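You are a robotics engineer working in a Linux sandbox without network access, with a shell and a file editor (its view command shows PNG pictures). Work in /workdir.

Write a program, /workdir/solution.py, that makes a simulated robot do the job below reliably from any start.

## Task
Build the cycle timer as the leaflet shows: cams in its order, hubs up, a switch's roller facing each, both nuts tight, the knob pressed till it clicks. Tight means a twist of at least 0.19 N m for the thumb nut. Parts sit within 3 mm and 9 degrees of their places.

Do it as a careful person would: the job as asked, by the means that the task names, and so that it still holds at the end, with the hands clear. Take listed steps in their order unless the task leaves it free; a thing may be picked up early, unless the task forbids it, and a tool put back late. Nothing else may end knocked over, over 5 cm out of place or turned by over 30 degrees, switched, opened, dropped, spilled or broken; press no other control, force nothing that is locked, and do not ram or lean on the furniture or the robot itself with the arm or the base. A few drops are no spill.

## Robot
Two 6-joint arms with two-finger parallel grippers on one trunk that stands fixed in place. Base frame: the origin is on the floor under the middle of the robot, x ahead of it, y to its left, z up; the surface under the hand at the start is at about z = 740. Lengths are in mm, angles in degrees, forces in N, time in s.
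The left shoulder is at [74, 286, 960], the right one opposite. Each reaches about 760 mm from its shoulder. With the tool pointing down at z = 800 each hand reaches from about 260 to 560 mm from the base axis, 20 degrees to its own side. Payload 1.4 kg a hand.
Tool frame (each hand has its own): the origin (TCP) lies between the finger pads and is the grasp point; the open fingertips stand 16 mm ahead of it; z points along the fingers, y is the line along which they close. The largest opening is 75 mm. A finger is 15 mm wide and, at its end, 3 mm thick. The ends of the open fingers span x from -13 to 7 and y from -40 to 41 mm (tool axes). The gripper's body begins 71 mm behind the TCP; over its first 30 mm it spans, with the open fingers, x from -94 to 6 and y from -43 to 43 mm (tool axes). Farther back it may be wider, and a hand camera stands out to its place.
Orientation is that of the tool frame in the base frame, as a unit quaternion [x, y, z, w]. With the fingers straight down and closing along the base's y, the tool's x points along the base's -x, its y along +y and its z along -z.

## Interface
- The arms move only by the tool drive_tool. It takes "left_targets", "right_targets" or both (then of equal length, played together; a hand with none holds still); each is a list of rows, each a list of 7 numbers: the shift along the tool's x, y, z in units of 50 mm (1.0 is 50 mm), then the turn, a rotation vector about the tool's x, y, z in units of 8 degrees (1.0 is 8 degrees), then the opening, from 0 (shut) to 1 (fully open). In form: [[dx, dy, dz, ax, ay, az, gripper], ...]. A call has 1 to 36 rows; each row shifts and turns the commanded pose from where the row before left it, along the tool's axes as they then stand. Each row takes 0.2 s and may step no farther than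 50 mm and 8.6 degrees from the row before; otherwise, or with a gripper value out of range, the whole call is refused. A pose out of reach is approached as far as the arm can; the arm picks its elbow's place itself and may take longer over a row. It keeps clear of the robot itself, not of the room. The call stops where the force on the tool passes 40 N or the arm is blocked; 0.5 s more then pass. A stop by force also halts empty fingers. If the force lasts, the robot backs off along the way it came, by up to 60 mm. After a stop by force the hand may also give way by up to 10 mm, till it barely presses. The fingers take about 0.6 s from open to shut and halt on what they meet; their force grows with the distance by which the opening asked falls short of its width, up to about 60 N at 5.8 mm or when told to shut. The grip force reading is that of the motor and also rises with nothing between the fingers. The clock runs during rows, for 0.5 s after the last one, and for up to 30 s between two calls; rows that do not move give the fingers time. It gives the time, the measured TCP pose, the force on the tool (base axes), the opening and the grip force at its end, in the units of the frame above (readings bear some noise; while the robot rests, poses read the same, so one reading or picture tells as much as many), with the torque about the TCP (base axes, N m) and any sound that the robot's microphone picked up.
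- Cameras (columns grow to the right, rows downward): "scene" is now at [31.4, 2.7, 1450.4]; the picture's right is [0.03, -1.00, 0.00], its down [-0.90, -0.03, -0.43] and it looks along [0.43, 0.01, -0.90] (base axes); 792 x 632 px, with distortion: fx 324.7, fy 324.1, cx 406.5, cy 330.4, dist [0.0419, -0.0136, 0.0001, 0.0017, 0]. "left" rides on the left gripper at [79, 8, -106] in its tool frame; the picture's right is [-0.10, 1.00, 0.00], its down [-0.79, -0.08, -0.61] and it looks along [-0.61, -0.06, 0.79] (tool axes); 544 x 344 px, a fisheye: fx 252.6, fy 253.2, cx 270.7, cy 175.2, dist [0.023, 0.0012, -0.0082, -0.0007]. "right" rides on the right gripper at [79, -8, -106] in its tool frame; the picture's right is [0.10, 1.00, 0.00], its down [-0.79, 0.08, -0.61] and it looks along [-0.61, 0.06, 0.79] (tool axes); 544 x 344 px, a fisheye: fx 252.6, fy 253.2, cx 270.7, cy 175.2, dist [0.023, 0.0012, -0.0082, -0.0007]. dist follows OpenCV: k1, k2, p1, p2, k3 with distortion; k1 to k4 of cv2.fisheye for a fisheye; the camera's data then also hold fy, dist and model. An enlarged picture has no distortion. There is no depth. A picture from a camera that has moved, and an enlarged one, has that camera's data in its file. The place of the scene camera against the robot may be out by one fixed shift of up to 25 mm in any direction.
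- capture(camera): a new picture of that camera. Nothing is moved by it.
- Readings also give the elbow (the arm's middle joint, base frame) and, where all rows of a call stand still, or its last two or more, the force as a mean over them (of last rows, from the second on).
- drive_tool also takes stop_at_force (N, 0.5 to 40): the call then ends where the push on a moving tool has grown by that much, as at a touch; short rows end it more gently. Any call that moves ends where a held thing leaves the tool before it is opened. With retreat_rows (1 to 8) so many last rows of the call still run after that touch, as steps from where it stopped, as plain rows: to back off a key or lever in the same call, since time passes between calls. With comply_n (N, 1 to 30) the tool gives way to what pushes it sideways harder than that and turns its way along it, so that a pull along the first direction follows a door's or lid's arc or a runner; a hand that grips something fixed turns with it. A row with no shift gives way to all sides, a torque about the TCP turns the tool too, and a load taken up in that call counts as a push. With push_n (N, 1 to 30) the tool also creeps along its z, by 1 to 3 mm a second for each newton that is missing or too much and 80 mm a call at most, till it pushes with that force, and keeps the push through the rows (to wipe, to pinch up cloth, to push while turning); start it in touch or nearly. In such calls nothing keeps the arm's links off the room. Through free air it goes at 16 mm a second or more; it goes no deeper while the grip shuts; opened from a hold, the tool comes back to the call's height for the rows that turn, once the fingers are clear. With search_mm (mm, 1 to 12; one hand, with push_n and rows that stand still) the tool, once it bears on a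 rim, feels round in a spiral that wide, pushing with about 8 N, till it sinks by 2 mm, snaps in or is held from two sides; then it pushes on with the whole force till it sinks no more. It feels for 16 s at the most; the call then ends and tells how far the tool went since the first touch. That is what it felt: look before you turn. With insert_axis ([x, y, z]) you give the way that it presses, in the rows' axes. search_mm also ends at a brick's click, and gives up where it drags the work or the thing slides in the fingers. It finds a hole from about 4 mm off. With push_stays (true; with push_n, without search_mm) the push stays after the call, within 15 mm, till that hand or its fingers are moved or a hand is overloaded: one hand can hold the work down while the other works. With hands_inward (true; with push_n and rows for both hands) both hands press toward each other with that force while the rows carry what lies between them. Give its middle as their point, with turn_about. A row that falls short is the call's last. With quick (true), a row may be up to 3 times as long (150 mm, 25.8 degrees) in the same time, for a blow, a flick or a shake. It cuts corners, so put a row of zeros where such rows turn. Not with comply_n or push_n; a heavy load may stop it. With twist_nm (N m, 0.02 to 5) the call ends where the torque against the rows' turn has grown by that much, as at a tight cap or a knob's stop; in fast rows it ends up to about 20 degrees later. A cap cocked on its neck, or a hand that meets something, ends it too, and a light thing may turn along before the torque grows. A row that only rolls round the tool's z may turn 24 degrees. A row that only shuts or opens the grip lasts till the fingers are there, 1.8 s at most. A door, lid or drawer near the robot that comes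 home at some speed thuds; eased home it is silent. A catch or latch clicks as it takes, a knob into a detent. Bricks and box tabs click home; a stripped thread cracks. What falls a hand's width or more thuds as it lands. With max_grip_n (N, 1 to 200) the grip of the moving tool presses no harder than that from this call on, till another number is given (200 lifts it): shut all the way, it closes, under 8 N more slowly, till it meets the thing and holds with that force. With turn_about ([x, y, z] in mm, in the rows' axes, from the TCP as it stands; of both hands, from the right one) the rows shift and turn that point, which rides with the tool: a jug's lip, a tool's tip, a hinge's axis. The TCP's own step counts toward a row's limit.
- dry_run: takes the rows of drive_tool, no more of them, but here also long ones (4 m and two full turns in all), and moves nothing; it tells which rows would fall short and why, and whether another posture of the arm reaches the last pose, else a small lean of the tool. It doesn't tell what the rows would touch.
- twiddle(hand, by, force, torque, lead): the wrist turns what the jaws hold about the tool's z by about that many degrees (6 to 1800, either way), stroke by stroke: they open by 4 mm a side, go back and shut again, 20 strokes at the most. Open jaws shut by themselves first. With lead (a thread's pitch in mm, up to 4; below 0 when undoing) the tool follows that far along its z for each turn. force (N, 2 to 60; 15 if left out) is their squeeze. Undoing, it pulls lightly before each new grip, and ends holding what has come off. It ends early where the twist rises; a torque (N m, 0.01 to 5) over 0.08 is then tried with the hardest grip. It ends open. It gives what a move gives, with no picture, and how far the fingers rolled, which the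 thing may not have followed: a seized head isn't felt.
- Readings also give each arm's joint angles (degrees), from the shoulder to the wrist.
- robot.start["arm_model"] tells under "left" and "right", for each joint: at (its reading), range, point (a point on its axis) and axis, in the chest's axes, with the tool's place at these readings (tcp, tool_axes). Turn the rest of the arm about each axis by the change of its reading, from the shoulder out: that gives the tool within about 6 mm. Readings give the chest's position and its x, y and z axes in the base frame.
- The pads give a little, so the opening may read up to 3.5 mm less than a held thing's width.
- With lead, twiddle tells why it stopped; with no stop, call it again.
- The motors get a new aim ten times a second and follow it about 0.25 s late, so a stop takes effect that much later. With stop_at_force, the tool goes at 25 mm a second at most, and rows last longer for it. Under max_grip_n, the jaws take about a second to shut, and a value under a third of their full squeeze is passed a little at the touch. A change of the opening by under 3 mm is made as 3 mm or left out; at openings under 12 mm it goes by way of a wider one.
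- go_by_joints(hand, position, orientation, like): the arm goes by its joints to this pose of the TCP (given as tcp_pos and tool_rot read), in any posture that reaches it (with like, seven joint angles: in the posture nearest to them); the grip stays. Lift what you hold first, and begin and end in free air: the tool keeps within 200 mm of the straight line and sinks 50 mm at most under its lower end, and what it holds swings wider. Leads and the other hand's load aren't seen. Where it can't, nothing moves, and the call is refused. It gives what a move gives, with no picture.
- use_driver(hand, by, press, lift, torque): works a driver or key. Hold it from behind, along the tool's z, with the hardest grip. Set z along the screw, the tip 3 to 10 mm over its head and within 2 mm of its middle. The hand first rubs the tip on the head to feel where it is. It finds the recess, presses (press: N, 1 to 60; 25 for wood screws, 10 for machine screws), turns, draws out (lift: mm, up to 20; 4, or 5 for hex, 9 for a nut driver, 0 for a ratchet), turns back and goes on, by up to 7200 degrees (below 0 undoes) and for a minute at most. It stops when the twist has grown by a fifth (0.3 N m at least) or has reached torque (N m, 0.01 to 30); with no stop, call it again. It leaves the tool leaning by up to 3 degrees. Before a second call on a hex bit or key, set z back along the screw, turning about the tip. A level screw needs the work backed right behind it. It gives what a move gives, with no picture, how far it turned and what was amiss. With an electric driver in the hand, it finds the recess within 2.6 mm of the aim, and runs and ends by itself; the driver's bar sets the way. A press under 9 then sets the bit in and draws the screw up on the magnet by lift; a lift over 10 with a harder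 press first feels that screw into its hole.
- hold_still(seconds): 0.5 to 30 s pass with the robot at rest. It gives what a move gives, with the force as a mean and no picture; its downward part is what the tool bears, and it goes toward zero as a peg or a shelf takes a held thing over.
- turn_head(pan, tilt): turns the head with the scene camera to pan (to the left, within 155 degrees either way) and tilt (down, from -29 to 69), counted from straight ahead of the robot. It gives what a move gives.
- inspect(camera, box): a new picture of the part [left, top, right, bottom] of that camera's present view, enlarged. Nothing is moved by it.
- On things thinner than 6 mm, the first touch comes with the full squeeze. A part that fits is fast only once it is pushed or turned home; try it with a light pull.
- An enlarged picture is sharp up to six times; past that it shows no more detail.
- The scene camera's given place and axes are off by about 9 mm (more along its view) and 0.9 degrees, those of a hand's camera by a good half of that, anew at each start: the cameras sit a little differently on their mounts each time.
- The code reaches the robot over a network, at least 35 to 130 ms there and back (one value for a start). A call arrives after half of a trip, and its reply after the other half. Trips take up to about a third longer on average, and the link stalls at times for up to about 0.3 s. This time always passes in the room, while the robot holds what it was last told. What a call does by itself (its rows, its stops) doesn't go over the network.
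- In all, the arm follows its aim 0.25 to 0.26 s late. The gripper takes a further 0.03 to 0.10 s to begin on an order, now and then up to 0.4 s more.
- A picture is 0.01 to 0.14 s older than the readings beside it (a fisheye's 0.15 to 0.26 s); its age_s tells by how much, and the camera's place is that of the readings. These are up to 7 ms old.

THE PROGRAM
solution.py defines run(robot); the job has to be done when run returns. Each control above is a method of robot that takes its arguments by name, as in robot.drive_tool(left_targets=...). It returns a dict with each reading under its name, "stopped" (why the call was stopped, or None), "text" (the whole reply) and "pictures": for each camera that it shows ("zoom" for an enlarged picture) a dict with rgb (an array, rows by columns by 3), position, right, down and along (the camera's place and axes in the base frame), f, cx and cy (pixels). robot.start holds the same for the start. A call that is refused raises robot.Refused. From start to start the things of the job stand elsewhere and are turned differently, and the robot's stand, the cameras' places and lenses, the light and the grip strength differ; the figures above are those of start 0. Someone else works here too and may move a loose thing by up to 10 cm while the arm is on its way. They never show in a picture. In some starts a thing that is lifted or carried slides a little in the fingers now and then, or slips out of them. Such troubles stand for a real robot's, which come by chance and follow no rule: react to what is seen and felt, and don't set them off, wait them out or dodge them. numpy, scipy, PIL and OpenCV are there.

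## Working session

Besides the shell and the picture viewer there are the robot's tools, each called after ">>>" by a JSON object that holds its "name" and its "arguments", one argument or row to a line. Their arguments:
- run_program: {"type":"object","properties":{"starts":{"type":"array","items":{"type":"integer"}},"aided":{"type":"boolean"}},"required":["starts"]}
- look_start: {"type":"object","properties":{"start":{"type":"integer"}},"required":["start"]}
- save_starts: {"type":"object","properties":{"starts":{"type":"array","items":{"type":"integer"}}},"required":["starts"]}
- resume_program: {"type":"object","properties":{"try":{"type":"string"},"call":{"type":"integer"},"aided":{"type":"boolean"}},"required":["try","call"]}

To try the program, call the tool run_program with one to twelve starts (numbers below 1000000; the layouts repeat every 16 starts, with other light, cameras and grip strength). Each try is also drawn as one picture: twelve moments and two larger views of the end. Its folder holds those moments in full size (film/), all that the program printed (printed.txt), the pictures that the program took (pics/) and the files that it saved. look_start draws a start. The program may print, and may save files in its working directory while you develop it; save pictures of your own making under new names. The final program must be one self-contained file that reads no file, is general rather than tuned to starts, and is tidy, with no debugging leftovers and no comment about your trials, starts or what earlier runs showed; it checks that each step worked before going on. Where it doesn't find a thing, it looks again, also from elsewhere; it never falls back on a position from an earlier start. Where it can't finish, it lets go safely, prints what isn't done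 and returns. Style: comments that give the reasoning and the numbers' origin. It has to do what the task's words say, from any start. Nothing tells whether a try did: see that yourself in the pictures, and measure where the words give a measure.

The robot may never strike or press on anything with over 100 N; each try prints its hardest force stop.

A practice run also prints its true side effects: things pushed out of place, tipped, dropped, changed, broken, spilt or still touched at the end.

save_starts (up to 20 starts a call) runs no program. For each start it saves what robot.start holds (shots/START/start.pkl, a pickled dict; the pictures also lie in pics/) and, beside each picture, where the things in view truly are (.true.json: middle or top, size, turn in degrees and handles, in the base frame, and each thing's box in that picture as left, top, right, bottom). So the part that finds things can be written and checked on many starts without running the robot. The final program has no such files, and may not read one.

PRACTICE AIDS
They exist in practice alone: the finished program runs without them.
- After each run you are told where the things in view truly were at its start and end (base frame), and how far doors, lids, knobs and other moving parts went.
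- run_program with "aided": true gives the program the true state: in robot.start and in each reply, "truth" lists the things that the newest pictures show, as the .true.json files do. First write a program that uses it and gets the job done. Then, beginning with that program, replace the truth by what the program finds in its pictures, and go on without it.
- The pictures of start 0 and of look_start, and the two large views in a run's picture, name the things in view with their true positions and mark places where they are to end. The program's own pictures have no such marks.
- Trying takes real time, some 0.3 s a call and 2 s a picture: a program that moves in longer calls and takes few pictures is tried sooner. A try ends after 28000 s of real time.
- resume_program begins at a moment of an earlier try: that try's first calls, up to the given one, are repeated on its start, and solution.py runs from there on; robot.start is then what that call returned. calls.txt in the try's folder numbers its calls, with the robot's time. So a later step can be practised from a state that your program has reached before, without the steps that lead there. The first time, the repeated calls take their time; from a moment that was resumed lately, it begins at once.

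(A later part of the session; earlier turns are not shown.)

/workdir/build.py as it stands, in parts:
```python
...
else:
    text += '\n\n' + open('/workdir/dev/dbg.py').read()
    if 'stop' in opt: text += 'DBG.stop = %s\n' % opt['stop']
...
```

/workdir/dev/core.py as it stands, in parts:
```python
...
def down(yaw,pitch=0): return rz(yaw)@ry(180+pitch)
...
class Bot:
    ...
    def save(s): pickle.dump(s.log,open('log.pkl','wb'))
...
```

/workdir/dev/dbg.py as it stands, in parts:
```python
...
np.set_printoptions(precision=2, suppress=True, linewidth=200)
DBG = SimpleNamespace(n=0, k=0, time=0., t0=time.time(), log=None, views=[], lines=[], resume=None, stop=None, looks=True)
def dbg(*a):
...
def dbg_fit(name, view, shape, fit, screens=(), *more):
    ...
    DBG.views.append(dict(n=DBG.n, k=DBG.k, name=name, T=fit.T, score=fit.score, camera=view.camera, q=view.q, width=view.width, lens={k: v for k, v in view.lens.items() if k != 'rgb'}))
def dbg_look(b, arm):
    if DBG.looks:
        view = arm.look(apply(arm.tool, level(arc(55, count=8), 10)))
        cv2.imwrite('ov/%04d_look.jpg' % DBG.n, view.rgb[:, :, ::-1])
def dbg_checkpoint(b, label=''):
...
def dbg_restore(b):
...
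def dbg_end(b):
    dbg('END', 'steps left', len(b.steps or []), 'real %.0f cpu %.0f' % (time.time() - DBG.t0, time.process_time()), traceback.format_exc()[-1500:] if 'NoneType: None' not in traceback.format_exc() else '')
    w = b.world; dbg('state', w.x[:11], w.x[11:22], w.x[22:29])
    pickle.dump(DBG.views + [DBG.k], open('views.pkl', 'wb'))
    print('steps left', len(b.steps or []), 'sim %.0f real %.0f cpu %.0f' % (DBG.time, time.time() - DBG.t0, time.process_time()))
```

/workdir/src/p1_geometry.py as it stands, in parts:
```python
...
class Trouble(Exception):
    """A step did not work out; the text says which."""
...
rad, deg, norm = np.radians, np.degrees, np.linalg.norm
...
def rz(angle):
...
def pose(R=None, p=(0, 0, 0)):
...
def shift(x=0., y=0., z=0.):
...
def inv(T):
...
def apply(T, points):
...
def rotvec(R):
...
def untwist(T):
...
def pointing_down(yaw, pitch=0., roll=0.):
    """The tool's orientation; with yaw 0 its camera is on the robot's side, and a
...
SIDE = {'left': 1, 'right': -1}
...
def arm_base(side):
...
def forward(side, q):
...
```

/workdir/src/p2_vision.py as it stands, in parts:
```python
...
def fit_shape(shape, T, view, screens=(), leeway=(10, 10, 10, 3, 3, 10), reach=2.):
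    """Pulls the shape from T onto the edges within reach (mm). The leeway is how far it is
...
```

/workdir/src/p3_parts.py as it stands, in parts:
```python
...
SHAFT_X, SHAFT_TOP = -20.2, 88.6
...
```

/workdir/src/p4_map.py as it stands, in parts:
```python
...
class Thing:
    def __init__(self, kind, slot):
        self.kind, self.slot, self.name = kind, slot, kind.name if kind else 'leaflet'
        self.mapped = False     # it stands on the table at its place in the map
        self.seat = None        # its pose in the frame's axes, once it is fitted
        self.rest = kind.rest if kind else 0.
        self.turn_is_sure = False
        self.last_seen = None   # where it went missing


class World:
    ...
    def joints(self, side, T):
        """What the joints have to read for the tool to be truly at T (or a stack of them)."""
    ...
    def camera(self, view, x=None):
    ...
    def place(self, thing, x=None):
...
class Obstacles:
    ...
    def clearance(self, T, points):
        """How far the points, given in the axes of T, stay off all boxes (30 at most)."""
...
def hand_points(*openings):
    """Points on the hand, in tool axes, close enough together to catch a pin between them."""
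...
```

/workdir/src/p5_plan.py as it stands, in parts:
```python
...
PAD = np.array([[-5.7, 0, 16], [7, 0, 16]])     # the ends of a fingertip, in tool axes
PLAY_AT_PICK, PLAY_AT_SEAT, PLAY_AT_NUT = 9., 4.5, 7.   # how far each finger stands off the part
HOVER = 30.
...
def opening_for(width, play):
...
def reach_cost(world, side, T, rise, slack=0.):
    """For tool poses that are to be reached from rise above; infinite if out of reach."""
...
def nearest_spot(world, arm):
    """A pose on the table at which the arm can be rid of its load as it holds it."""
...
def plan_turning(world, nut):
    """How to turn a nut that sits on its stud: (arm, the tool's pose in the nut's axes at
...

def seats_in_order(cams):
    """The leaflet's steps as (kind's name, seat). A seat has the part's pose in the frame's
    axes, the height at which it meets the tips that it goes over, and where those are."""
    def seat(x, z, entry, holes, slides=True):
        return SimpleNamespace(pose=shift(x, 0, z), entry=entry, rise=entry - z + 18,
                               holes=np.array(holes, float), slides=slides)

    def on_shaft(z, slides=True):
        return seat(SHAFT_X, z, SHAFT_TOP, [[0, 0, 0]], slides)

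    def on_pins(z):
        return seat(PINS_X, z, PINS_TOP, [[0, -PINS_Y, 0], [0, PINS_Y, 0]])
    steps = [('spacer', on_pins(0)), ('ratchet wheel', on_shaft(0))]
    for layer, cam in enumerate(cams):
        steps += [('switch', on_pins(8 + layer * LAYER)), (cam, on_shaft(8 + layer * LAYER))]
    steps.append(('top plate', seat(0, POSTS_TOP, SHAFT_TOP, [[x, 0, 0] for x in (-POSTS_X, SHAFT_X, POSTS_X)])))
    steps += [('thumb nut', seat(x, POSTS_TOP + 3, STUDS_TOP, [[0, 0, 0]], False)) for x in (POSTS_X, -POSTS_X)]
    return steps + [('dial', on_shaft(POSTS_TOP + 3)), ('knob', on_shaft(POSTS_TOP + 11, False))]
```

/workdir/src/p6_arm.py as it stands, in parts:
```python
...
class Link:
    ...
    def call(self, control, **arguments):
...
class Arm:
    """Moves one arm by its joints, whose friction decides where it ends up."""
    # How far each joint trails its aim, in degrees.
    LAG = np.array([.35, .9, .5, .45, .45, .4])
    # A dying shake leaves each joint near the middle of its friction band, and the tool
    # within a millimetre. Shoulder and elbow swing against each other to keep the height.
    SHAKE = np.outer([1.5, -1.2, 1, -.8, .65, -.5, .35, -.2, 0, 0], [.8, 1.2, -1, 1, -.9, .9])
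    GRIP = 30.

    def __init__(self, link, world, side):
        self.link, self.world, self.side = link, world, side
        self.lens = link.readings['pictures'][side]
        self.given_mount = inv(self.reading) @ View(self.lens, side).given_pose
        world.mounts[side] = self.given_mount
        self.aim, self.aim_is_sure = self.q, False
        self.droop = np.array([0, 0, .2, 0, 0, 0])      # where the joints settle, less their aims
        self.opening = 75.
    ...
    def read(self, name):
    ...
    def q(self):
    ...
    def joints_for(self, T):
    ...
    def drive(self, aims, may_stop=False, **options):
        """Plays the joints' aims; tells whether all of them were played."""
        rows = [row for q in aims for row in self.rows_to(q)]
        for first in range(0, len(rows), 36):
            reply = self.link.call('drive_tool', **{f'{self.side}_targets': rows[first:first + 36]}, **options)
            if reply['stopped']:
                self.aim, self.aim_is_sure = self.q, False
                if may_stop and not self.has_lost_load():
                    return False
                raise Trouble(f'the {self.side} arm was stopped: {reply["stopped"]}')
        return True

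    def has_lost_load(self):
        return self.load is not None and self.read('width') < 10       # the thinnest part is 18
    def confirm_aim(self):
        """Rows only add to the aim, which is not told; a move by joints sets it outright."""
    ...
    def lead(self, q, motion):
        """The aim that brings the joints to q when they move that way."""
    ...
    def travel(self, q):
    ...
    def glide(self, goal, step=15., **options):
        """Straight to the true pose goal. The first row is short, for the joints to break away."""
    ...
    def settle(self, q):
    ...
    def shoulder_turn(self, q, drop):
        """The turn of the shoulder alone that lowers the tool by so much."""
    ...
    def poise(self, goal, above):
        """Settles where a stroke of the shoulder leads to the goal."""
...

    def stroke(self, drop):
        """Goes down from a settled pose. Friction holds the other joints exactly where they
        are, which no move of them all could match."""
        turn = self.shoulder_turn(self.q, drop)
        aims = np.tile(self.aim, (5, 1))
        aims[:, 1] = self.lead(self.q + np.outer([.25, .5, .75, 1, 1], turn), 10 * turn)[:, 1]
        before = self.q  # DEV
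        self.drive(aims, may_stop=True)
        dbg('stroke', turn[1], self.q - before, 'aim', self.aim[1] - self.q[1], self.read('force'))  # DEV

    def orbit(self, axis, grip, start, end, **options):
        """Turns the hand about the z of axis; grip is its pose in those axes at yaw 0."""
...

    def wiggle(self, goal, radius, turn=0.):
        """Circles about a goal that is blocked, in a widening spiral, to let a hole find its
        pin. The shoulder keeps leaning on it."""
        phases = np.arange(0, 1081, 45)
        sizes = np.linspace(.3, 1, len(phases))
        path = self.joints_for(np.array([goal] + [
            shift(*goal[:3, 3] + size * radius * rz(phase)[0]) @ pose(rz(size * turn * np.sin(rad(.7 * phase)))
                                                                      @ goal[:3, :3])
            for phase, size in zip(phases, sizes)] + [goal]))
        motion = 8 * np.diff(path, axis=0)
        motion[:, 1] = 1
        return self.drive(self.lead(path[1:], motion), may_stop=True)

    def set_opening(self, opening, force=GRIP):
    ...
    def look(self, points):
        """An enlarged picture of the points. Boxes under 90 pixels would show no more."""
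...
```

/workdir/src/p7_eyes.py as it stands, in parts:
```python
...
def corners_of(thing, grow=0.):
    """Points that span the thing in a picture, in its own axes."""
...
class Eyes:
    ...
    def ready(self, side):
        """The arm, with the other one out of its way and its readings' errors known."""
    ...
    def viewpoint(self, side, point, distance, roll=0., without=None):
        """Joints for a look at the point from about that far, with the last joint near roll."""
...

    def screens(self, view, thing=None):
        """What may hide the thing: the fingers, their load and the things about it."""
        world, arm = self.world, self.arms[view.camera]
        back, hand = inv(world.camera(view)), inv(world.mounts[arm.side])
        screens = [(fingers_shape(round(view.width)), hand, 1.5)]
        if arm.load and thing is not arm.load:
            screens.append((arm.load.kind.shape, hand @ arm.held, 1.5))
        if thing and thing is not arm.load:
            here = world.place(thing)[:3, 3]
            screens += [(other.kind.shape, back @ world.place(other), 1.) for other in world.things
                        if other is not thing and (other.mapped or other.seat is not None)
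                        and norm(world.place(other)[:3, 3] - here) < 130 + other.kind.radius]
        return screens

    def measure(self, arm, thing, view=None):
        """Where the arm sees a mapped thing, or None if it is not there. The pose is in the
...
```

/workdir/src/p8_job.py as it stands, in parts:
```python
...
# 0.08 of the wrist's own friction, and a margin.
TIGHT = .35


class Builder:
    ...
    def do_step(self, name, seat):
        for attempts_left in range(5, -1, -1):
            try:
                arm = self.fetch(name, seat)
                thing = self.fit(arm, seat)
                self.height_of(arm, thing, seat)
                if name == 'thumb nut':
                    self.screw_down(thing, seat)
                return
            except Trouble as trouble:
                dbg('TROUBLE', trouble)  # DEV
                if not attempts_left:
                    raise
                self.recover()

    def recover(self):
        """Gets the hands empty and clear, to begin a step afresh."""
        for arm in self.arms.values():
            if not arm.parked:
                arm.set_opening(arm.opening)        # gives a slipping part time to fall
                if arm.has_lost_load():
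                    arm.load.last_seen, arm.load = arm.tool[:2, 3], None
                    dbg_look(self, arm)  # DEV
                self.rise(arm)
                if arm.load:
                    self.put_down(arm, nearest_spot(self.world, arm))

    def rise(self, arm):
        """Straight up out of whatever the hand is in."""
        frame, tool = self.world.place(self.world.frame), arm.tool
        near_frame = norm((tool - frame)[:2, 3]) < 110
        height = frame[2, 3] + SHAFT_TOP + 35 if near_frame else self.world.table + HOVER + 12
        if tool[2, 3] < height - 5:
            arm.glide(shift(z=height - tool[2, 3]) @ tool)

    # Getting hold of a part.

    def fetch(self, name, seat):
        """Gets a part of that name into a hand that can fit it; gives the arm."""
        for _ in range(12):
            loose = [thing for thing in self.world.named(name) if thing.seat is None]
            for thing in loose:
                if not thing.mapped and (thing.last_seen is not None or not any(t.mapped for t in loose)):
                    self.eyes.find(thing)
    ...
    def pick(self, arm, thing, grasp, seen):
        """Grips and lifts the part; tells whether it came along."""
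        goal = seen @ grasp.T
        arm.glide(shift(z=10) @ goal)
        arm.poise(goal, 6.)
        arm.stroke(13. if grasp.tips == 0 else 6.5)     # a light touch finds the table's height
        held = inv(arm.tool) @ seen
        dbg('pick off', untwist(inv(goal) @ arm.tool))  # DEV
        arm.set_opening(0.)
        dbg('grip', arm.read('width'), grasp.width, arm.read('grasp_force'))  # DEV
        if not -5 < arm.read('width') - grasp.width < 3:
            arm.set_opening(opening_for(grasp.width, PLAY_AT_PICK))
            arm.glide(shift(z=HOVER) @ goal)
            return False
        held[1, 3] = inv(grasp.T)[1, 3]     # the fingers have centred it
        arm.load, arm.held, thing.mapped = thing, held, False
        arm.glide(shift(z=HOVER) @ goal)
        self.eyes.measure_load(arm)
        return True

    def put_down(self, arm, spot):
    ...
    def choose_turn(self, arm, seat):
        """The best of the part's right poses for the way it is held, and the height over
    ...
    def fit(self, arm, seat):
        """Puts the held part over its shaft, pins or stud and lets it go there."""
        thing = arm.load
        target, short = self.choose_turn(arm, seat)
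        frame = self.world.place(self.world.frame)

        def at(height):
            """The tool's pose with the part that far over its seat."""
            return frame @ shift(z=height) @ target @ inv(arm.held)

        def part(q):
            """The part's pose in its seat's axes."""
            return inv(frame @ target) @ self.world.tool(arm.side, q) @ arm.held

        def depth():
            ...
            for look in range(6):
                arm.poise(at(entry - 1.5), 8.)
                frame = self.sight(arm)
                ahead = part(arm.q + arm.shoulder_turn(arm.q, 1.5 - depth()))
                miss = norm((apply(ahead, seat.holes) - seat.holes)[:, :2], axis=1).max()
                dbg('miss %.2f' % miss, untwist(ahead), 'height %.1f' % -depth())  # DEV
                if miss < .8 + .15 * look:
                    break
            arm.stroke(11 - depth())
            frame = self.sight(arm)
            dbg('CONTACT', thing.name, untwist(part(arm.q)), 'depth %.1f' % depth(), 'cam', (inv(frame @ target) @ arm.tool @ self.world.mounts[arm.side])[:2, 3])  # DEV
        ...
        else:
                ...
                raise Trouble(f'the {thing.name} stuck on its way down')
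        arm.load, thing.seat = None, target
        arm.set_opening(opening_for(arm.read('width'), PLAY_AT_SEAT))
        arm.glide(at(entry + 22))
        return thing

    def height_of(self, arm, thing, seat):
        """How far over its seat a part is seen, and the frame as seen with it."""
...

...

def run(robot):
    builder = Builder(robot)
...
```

```bash
cd /workdir; awk '$1>=608' runs/018_start1/dbg.txt | grep -v -E "route|settle|fit load|fit measure frame" | cut -c1-150 | head -60; python3 dev/m.py 018_start1 612 614 629 631 713 cols=4 w=330
```

```text
 608 1004.2 learn frame left score 0.84 surprise 1.6 [-0.77  0.74  0.72  0.38  0.04  0.26]
 608 1004.2 miss 1.06 [ 0.49  0.94  9.01  0.39 -0.1   0.03] height 10.5
 610 1007.3 learn frame left score 0.83 surprise 1.9 [-0.97  1.4   0.76  0.39  0.08  0.17]
 610 1007.3 miss 0.60 [ 0.29  0.52  9.01  0.32 -0.08  0.37] height 10.6
 611 1009.2 stroke 3.79 [ 0.07  0.84 -0.82  0.68  0.03  0.57] aim 3.73 [-4.3, 0.7, 14.0]
 612 1009.2 learn frame left score 0.83 surprise 1.4 [-0.43  0.55 -0.66  0.34 -0.1   0.25]
 612 1009.2 CONTACT thumb nut [ 3.39 -3.52 21.01 -0.11  0.09 -0.17] depth -10.3 cam [-106.16   40.23]
 614 1015.5 learn frame left score 0.83 surprise 1.8 [-0.59  0.62 -0.52  0.42 -0.13  0.35]
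 614 1015.5 WIGGLED thumb nut [ 4.1  -3.75 20.73  0.16  0.34 -0.58] depth -10.0
 617 1019.7 learn frame left score 0.84 surprise 1.8 [-0.56  0.45  0.62  0.5   0.01  0.32]
 617 1019.7 miss 1.75 [ 1.29  1.19  9.04  0.74 -0.3   0.51] height 10.5
 619 1022.8 learn frame left score 0.83 surprise 1.8 [-0.77  0.51  0.3   0.48 -0.06  0.31]
 619 1022.8 miss 1.38 [ 0.97  0.98  9.03  0.63 -0.52 -0.  ] height 10.6
 621 1025.8 learn frame left score 0.84 surprise 1.9 [-0.5   1.22  0.54  0.47 -0.04  0.24]
 621 1025.8 miss 1.78 [ 1.63  0.71  9.03  0.64 -0.17  0.13] height 10.2
 623 1028.9 learn frame left score 0.84 surprise 1.7 [-0.41  0.57  0.3   0.5  -0.07  0.27]
 623 1028.9 miss 1.81 [ 1.79  0.28  9.03  0.48 -0.4   0.05] height 10.4
 625 1031.9 learn frame left score 0.84 surprise 1.9 [-0.4   0.12  0.1   0.54 -0.13  0.38]
 625 1031.9 miss 2.07 [ 2.04  0.38  9.02  0.14 -0.48 -0.18] height 10.6
 627 1034.9 learn frame left score 0.84 surprise 1.8 [-0.26  0.08  0.07  0.51 -0.19  0.33]
 627 1034.9 miss 2.79 [ 2.79  0.01  9.01 -0.24 -0.3   0.25] height 10.4
 628 1037.0 stroke 3.73 [-0.3   1.64 -1.37 -0.23  0.77  0.37] aim 3.74 [-6.4, 0.8, 16.3]
 629 1037.0 learn frame left score 0.84 surprise 2.2 [ 0.16 -0.02 -1.66  0.48 -0.34  0.35]
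 629 1037.0 CONTACT thumb nut [ 9.2  -8.57 21.21 -1.04 -0.9  -0.05] depth -10.5 cam [-103.74   36.16]
 631 1043.2 TROUBLE the thumb nut is not seen in the fingers
 637 1054.5 plan thumb nut left cost 7.0 270 (0, 0) [308.02 188.83] None
 639 1059.1 fit measure thumb nut score 0.66 n 210 misfit 0.53 spread [3.43 3.33 0.96 0.25 0.27 3.02]
 639 1059.1 learn thumb nut left score 0.66 surprise 1.3 [-2.22  1.72  1.42 -0.02  0.06  0.08]
 642 1064.8 stroke 3.00 [-0.21  1.01 -0.87  1.02  0.29 -0.27] aim 3.47 [-5.2, -1.5, 16.9]
 642 1064.8 pick off [-4.12 -2.21  0.84  0.88 -0.72 -0.07]
 643 1066.6 grip 24.20 24.54 28.20
 645 1068.2 turn cost 4.27 short 1.00
 647 1074.5 learn frame left score 0.85 surprise 1.0 [ 0.54 -0.6  -0.44  0.05 -0.29  0.28]
 650 1078.6 learn frame left score 0.87 surprise 0.9 [ 0.36  0.55 -0.83  0.07 -0.23  0.04]
 650 1078.6 miss 5.77 [ 4.54  3.56  9.22  1.44 -0.63  0.37] height 10.4
 652 1081.5 learn frame left score 0.86 surprise 1.3 [ 0.65  1.37 -0.47  0.04 -0.22 -0.04]
 652 1081.5 miss 5.55 [ 4.39  3.39  9.22  1.49 -0.93  0.14] height 10.1
 654 1084.5 learn frame left score 0.87 surprise 1.4 [ 0.72  1.42 -0.69  0.07 -0.25 -0.05]
 654 1084.5 miss 5.56 [ 4.31  3.51  9.21  1.22 -0.66  0.02] height 10.3
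 656 1087.5 learn frame left score 0.86 surprise 1.3 [ 0.63  1.42 -0.77  0.11 -0.24 -0.04]
 656 1087.5 miss 5.39 [ 4.12  3.47  9.21  1.34 -1.4  -0.16] height 10.2
 658 1090.4 learn frame left score 0.86 surprise 1.1 [ 0.33  1.01 -0.87  0.08 -0.22  0.  ]
 658 1090.4 miss 5.53 [ 4.14  3.67  9.21  1.44 -1.19 -0.18] height 10.4
 660 1093.4 learn frame left score 0.86 surprise 1.0 [ 0.28  0.92 -0.64  0.05 -0.27 -0.01]
 660 1093.4 miss 5.46 [ 3.9   3.82  9.19  1.07 -0.85 -0.1 ] height 10.0
 661 1095.3 stroke 3.69 [ 0.04  1.18 -1.21  1.19 -0.16  0.13] aim 4.81 [-2.5, 3.1, 18.3]
 662 1095.3 learn frame left score 0.86 surprise 2.0 [ 1.16  0.94 -2.08 -0.02 -0.38 -0.05]
 662 1095.3 CONTACT thumb nut [ 0.24  1.5  20.5   0.42 -0.12 -0.11] depth -9.8 cam [14.85 76.45]
 664 1101.4 learn frame left score 0.84 surprise 1.7 [ 0.56  1.06 -1.75 -0.02 -0.32 -0.04]
 664 1101.4 WIGGLED thumb nut [ 0.4   1.6  20.51  0.64 -0.24 -0.13] depth -9.8
 667 1105.5 learn frame left score 0.86 surprise 1.1 [ 0.36  0.99 -0.91  0.06 -0.22  0.02]
 667 1105.5 miss 5.58 [ 3.81  4.08  9.2   1.11 -1.44 -0.09] height 10.1
 669 1108.5 learn frame left score 0.87 surprise 0.8 [ 0.25  0.5  -0.65 -0.01 -0.22  0.01]
 669 1108.5 miss 5.54 [ 3.67  4.16  9.19  1.01 -0.91  0.03] height 9.9
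 671 1111.5 learn frame left score 0.87 surprise 1.1 [ 0.36  0.86 -0.93  0.   -0.24  0.02]
 671 1111.5 miss 5.63 [ 3.94  4.03  9.2   1.27 -1.22  0.02] height 10.1
 673 1114.4 learn frame left score 0.58 surprise 2.7 [ 0.85  1.74  2.45 -0.   -0.13 -0.07]
 673 1114.4 miss 3.86 [ 3.16  2.22  9.19  1.02 -0.3   0.16] height 6.8
 675 1117.3 learn frame left score 0.87 surprise 1.0 [ 0.41  0.75 -0.85 -0.03 -0.24 -0.  ]
 675 1117.3 miss 5.65 [ 3.86  4.12  9.19  1.01 -1.15  0.11] height 10.0
8
```

View /workdir/pics/a.png

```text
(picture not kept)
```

```bash
cd /workdir
python3 - <<'E'
p='src/p5_plan.py'; s=open(p).read()
s=s.replace("""holes=np.array(holes, float), slides=slides)""","""holes=np.array(holes, float), slides=slides, thing=None)""")
s=s.replace('''def seats_in_order(''','''def plan_pressing(world, knob):
    """The arm and the tool's pose for pressing the knob with the shut fingertips. Pitched
    by 10 degrees, the wrist stands over the fingertips and has nothing to bear."""
    obstacles, options = world.obstacles(without=knob), []
    top = world.place(knob) @ shift(z=knob.kind.height)
    for side, pitch in product(SIDE, (10, 18, 26, 2)):
        turns = [pointing_down(yaw, pitch) for yaw in range(0, 360, 10)]
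        tools = np.array([top @ pose(R, -R @ PAD[1]) for R in turns])     # the tips' lower edge
        costs = reach_cost(world, side, tools, 20.) + .4 * abs(pitch - 10)
        costs += .05 * np.nan_to_num(abs(world.joints(side, tools)[:, 5]))
        options += [(cost, side, T) for cost, T in zip(costs, tools) if np.isfinite(cost)]
    for _, side, T in sorted(options, key=lambda option: option[0]):
        if obstacles.clearance(T, hand_points(0)) > 5:
            return side, T
    raise Trouble('the knob is out of reach for pressing')


def seats_in_order(''')
open(p,'w').write(s)

p='src/p6_arm.py'; s=open(p).read()
s=s.replace("""    GRIP = 30.
""","""    STIFFNESS = rad([80, 80, 80, 10, 10, 10])       # N m to the degree
    GRIP = 30.
""")
s=s.replace("""                raise Trouble(f'the {self.side} arm was stopped: {reply["stopped"]}')
        return True
""","""                raise Trouble(f'the {self.side} arm was stopped: {reply["stopped"]}')
        dbg_joints(self)  # DEV
        return True
""")
s=s.replace("def stroke(self, drop):","def stroke(self, drop, lean=0.):")
s=s.replace("""        are, which no move of them all could match.\"\"\"
        turn = self.shoulder_turn(self.q, drop)
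""","""        are, which no move of them all could match. The shoulder goes on by lean degrees.\"\"\"
        turn = self.shoulder_turn(self.q, drop) + (0, lean, 0, 0, 0, 0)
""")
s=s.replace("""    def wiggle(""","""    def bear_down(self, q, force):
        \"\"\"Aims each joint past q by its share of the load, so that fingertips which are held
        up there press straight down. Lowering the aim itself would also push them sideways.\"\"\"
        heights = [apply(forward(self.side, q + d), PAD[1])[2] for d in np.vstack([np.zeros(6), .01 * np.eye(6)])]
        torques = force * deg(heights[0] - np.array(heights[1:])) / .01 / 1000
        aim = self.lead(q, torques) + torques / self.STIFFNESS
        return self.drive([(self.aim + aim) / 2, aim, aim], may_stop=True)

    def wiggle(""")
open(p,'w').write(s)

p='src/p8_job.py'; s=open(p).read()
s=s.replace("""                arm = self.fetch(name, seat)
                thing = self.fit(arm, seat)
                self.height_of(arm, thing, seat)
                if name == 'thumb nut':
                    self.screw_down(thing, seat)
                return
""","""                if seat.thing is None:
                    self.fit(self.fetch(name, seat), seat)
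                return self.finish(seat)
""")
a=s.index("    def recover(self):"); b=s.index("    # Getting hold of a part.")
s=s[:a]+'''    def recover(self, seat):
        """Gets the hands empty and clear, to go on with a step afresh."""
        for arm in self.arms.values():
            if not arm.parked:
                arm.confirm_aim()
                arm.set_opening(arm.opening)        # gives a slipping part time to fall
                if arm.has_lost_load() or not arm.load:
                    self.let_go(arm, seat)
                if not self.rise(arm):      # the fingers have hold of something that is fast
                    self.let_go(arm, seat)
                    self.rise(arm)
                if arm.load:
                    self.put_down(arm, nearest_spot(self.world, arm))

    def let_go(self, arm, seat):
        """Opens the fingers. A part that they had over its seat may well be on it now."""
        thing, arm.load = arm.load, None
        if thing:
            thing.last_seen = arm.tool[:2, 3]
            if thing.target is not None and norm((arm.tool - self.world.place(self.world.frame))[:2, 3]) < 110:
                seat.thing, thing.seat = thing, thing.target
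            dbg_look(self, arm)  # DEV
        if arm.opening < arm.read('width'):
            arm.set_opening(opening_for(arm.read('width'), PLAY_AT_SEAT))

    def rise(self, arm):
        """Straight up out of whatever the hand is in; tells whether it came free."""
        frame, tool = self.world.place(self.world.frame), arm.tool
        near_frame = norm((tool - frame)[:2, 3]) < 130
        height = frame[2, 3] + SHAFT_TOP + 40 if near_frame else self.world.table + HOVER + 12
        for z in np.arange(tool[2, 3], height - 3, 18.) + 18:
            arm.glide(shift(z=min(z, height) - tool[2, 3]) @ tool)
            if arm.tool[2, 3] < min(z, height) - 9:
                arm.glide(arm.tool)
                return False
        return True

'''+s[b:]
s=s.replace("self.recover()","self.recover(seat)")
s=s.replace("arm.stroke(13. if grasp.tips == 0 else 6.5)     # a light touch finds the table's height","arm.stroke(6.5, 1. if grasp.tips == 0 else 0.)      # a light touch finds the table's height")
s=s.replace("arm.load, arm.held, thing.mapped = thing, held, False","arm.load, arm.held, thing.mapped, thing.target = thing, held, False, None")
s=s.replace("""        target, short = self.choose_turn(arm, seat)
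        frame = self.world.place(self.world.frame)

        def at(height):""","""        target, short = self.choose_turn(arm, seat)
        frame, thing.target = self.world.place(self.world.frame), target

        def at(height):""")
s=s.replace("arm.stroke(11 - depth())","arm.stroke(8 - depth(), .4)")
s=s.replace("""        arm.load, thing.seat = None, target
        arm.set_opening(opening_for(arm.read('width'), PLAY_AT_SEAT))
        arm.glide(at(entry + 22))
        return thing
""","""        arm.load, seat.thing, thing.seat = None, thing, target
        arm.set_opening(opening_for(arm.read('width'), PLAY_AT_SEAT))
        arm.glide(at(entry + 22))

    def finish(self, seat):
        \"\"\"Makes sure of a part that was let go on its seat, and fastens it if it is to be.\"\"\"
        thing = seat.thing
        arm = next((arm for arm in self.arms.values() if not arm.parked), None)
        height = self.height_of(arm, seat)[0] if arm else None
        for roll in (0, 80, -80):       # it may be hidden from where the hand is
            if height is None:
                height = self.height_of(self.eyes.overlook(thing, roll), seat)[0]
        if height is None:
            seat.thing, thing.seat, thing.last_seen = None, None, self.world.place(thing)[:2, 3]
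            raise Trouble(f'the {thing.name} is not on its seat')
        if thing.name == 'thumb nut':
            self.screw_down(seat)
        elif thing.name == 'knob':
            self.press_home(seat)
        elif height > 3:
            raise Trouble(f'the {thing.name} stands {height:.0f} mm over its seat')
""")
a=s.index("    def height_of("); b=s.index("def run(robot):")
s=s[:a]+'''    def height_of(self, arm, seat):
        """How far over its seat a part is seen (None if it is not), and the frame as seen."""
        world, thing = self.world, seat.thing
        view = arm.look(apply(world.place(world.frame), corners_of(world.frame, 5)))
        frame = self.eyes.measure(arm, world.frame, view)
        if frame is None:
            return None, None
        home = inv(world.camera(view)) @ frame @ thing.target
        screens = self.eyes.screens(view, thing)
        fits = [fit_shape(thing.kind.shape, home @ shift(z=z), view, screens, (.5, .5, 3, 1.5, 1.5, 4), 2.)
                for z in np.arange(0, seat.entry - seat.pose[2, 3], 3.)[:7]]
        fit = max(fits, key=lambda fit: fit.score)
        height = (inv(home) @ fit.T)[2, 3]
        dbg_fit('seat ' + thing.name, view, thing.kind.shape, fit, screens, untwist(inv(home) @ fit.T), np.array([f.score for f in fits]))  # DEV
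        if fit.score < thing.kind.least_score or height < -3:
            return None, frame
        # Under 2 mm it is the fit's own error, except for the parts that are yet to go down.
        thing.seat = thing.target @ shift(z=height if height > 2 or not seat.slides else 0.)
        return height, frame

    def watch(self, arm, seat):
        """The height of a part that is being fastened, and its pose as this arm sees it."""
        height, frame = self.height_of(arm, seat)
        if height is None:
            raise Trouble(f'the {seat.thing.name} was lost from sight')
        return height, frame @ seat.thing.seat

    # The nuts.

    def screw_down(self, seat):
        """Runs a nut down its stud, stroke by stroke, and tightens it."""
        nut = seat.thing
        side, grip, first, last = plan_turning(self.world, nut)
        dbg('turning', side, first, last, rotvec(grip))  # DEV
        arm, wide = self.eyes.ready(side), opening_for(2 * nut.kind.radius, PLAY_AT_NUT)
        arm.opening = wide
        arm.travel(arm.joints_for(shift(z=15) @ self.world.place(nut) @ pose(rz(first)) @ grip))
        height, axis = self.watch(arm, seat)
        arm.glide(axis @ pose(rz(first)) @ grip, step=8.)
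        # The thread's pitch is 1 mm; three turns more are allowed for it to catch.
        for _ in range(int(360 * (height + 3) / (first - last)) + 2):
            self.grip_nut(arm, nut, arm.GRIP)
            # On a nut that has come home the fingers slip and walk off it, so near its seat
            # (the height is seen to half a millimetre) the stroke is made in short pieces.
            piece = first - last if height > .6 + (first - last) / 360 else 22.
            yaw, home = first, False
            while yaw > last and not home:
                arm.orbit(axis @ shift(z=-1), grip, yaw, max(last, yaw - piece))
                yaw, home = max(last, yaw - piece), arm.read('ft_torque')[2] > SNUG
                dbg('turned', first - yaw, untwist(inv(axis @ pose(rz(yaw)) @ grip) @ arm.tool), arm.read('ft_torque'))  # DEV
            arm.set_opening(wide)
            arm.orbit(axis, grip, yaw, first)
            height, axis = self.watch(arm, seat)
            if height < 1. and (home or height < -.5) and self.wring(arm, nut, axis, grip, first):
                self.rise(arm)
                return
        raise Trouble('a thumb nut did not come tight')

    def grip_nut(self, arm, nut, force):
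        arm.set_opening(0., force)
        if not -5 < arm.read('width') - 2 * nut.kind.radius < 3:
            raise Trouble('the fingers missed a thumb nut')

    def wring(self, arm, nut, axis, grip, first):
        """Turns on in small steps with the hardest grip; tells whether the nut came tight."""
        arm.settle(arm.joints_for(axis @ pose(rz(first)) @ grip))
        self.grip_nut(arm, nut, 200.)
        yaw, torque = first, 0.
        while torque < TIGHT and first - yaw < 28:
            step = 2. if torque < TIGHT / 2 else 1.
            arm.orbit(axis, grip, yaw, yaw - step)
            yaw, torque = yaw - step, arm.read('ft_torque')[2]
            dbg('wring', first - yaw, arm.read('ft_torque'), arm.read('force'), arm.read('grasp_force'), 'J6', arm.q[5], arm.aim[5] - arm.q[5], untwist(inv(axis @ pose(rz(yaw)) @ grip) @ arm.tool)[:3])  # DEV
        arm.set_opening(opening_for(2 * nut.kind.radius, PLAY_AT_NUT))
        return torque >= TIGHT

    # The knob.

    def press_home(self, seat):
        """Presses the knob with the shut fingertips, harder and harder, till it clicks."""
        knob = seat.thing
        side, goal = plan_pressing(self.world, knob)
        arm, grip = self.eyes.ready(side), inv(self.world.place(knob)) @ goal
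        arm.opening = 45.       # open, the fingers let the camera see the knob
        arm.travel(arm.joints_for(shift(z=16) @ goal))
        height, at = self.watch(arm, seat)
        arm.set_opening(0.)
        arm.poise(at @ grip, 6.)
        arm.stroke(6.5, .7)
        touch = arm.q
        for force in range(6, 35, 4):
            going = arm.bear_down(touch, force)
            dbg('press', force, arm.read('force'), arm.read('ft_torque'), untwist(inv(at) @ arm.tool @ inv(grip)), arm.aim - arm.q, {k: v for k, v in self.link.readings.items() if 'left' not in k and 'right' not in k and k not in ('text', 'pictures', 'truth') and 'chest' not in k})  # DEV
            if not going or arm.read('force')[2] > 31:
                break
        arm.bear_down(touch, 0.)
        arm.glide(shift(z=16) @ at @ grip)
        arm.set_opening(45.)
        self.watch(arm, seat)


'''+s[b:]
s=s.replace("TIGHT = .35\n","TIGHT = .35\nSNUG = .13      # more than a free nut ever reads; the lighter grip slips at about 0.2\n")
open(p,'w').write(s)

p='src/p4_map.py'; s=open(p).read()
s=s.replace("""        self.rest = kind.rest if kind else 0.
""","""        self.target = None      # the one that it is being fitted to
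        self.rest = kind.rest if kind else 0.
""")
open(p,'w').write(s)

p='src/p7_eyes.py'; s=open(p).read()
s=s.replace('''    def screens(self, view''','''    def overlook(self, thing, roll=0., distance=230.):
        """Brings the nearer hand that can to where it sees a thing on the frame."""
        point = self.world.place(thing)[:3, 3]
        for side in sorted(SIDE, key=lambda side: norm((point - arm_base(side))[:2])):
            if self.viewpoint(side, point, distance, roll, self.world.frame) is not None:
                arm = self.ready(side)
                arm.opening = 75.
                arm.travel(self.viewpoint(side, point, distance, roll, self.world.frame))
                return arm
        raise Trouble(f'no hand can look at the {thing.name}')

    def screens(self, view''')
open(p,'w').write(s)

p='dev/dbg.py'; s=open(p).read()
s=s.replace("def dbg_look(","""def dbg_joints(arm):
    DBG.joints.append(np.r_[DBG.n, SIDE[arm.side], arm.q, arm.aim - arm.q, arm.read('force'), arm.read('ft_torque')])
def dbg_look(""")
s=s.replace("views=[], lines=[],","views=[], joints=[],")
s=s.replace("    pickle.dump(DBG.views + [DBG.k]","    np.save('joints.npy', np.array(DBG.joints))\n    pickle.dump(DBG.views + [DBG.k]")
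open(p,'w').write(s)
E
cat > dev/x3.py <<'E'
def tell(b, arm):
    for t in b.link.call('capture', camera=arm.side).get('truth') or []:
        if any(k in t['name'] for k in ('nut', 'frame', 'knob', 'dial')): dbg('   truth', [v for k, v in t.items() if k not in ('box', 'size')])
def build(self):
    global TIGHT
    dbg_restore(self); w = self.world
    for k in range(4):
        dbg_checkpoint(self); TIGHT = (.35, .7, 0, 0)[k]
        if k == 1:
            wring = self.wring; self.wring = lambda *a: wring(*a) or True
        name, seat = self.steps[0]
        self.fit(self.fetch(name, seat), seat)
        if k == 3: dbg_checkpoint(self, 'on')
        self.finish(seat); self.steps.pop(0); tell(self, self.arms['left'])
Builder.build = build
E
python3 build.py resume=015_start1/ck13.pkl extra=x3.py
```

```text
resume at call 465
2294 lines
```

>>> {"name": "resume_program", "arguments": {
  "try": "015_start1",
  "call": 465,
  "aided": true
}}

```text
start 1: the program ran to its end; ended at 1142 s after 165 calls; force stops 0; side effects: none; picture: runs/019_start1/film.png
truly, at the start (base frame, mm): timer frame middle [456.0, 196.0, 799.0], turned -179.0 degrees; ratchet wheel middle [299.0, 306.0, 744.0], turned -43.0 degrees; switch spacer middle [302.0, 186.0, 744.0], turned -39.0 degrees; blue cam middle [530.0, 443.0, 745.0], turned -15.0 degrees; micro switch middle [465.0, -183.0, 745.0], turned -3.0 degrees; green cam middle [507.0, 31.0, 745.0], turned -60.0 degrees; micro switch middle [315.0, -242.0, 745.0], turned -28.0 degrees; yellow cam middle [429.0, 405.0, 745.0], turned -96.0 degrees; micro switch middle [322.0, -143.0, 745.0], turned 10.0 degrees; red cam middle [384.0, 308.0, 745.0], turned 65.0 degrees; micro switch middle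 [381.0, -77.0, 745.0], turned 134.0 degrees; white cam middle [539.0, 322.0, 745.0], turned 51.0 degrees; micro switch middle [401.0, 25.0, 745.0], turned -44.0 degrees; top plate middle [588.0, -55.0, 753.0], turned -82.0 degrees; cycle dial middle [363.0, 473.0, 744.0], turned -91.0 degrees; thumb nut middle [606.0, 77.0, 748.0], turned -70.0 degrees
truly, at the end (base frame, mm): timer frame middle [456.0, 196.0, 799.0], turned -178.0 degrees; ratchet wheel middle [475.0, 197.0, 774.0], turned -178.0 degrees; switch spacer middle [429.0, 195.0, 774.0], turned 3.0 degrees; blue cam middle [475.0, 197.0, 783.0], turned -179.0 degrees; micro switch middle [431.0, 196.0, 816.0], turned -178.0 degrees; green cam middle [476.0, 197.0, 794.0], turned -179.0 degrees; micro switch middle [431.0, 196.0, 827.0], turned -178.0 degrees; yellow cam middle [476.0, 197.0, 805.0], turned -179.0 degrees; micro switch middle [432.0, 196.0, 794.0], turned -178.0 degrees; red cam middle [475.0, 197.0, 816.0], turned -179.0 degrees; micro switch middle [432.0, 196.0, 783.0], turned -178.0 degrees; white cam middle [475.0, 199.0, 827.0], turned -179.0 degrees; micro switch middle [432.0, 196.0, 805.0], turned -178.0 degrees; top plate middle [455.0, 197.0, 835.0], turned -178.0 degrees; cycle dial middle [363.0, 473.0, 744.0], turned -91.0 degrees; thumb nut middle [524.0, 198.0, 850.0], turned 132.0 degrees
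Not done: the thumb nut was lost from sight
steps left 3 sim 1142 real 1498 cpu 17
```

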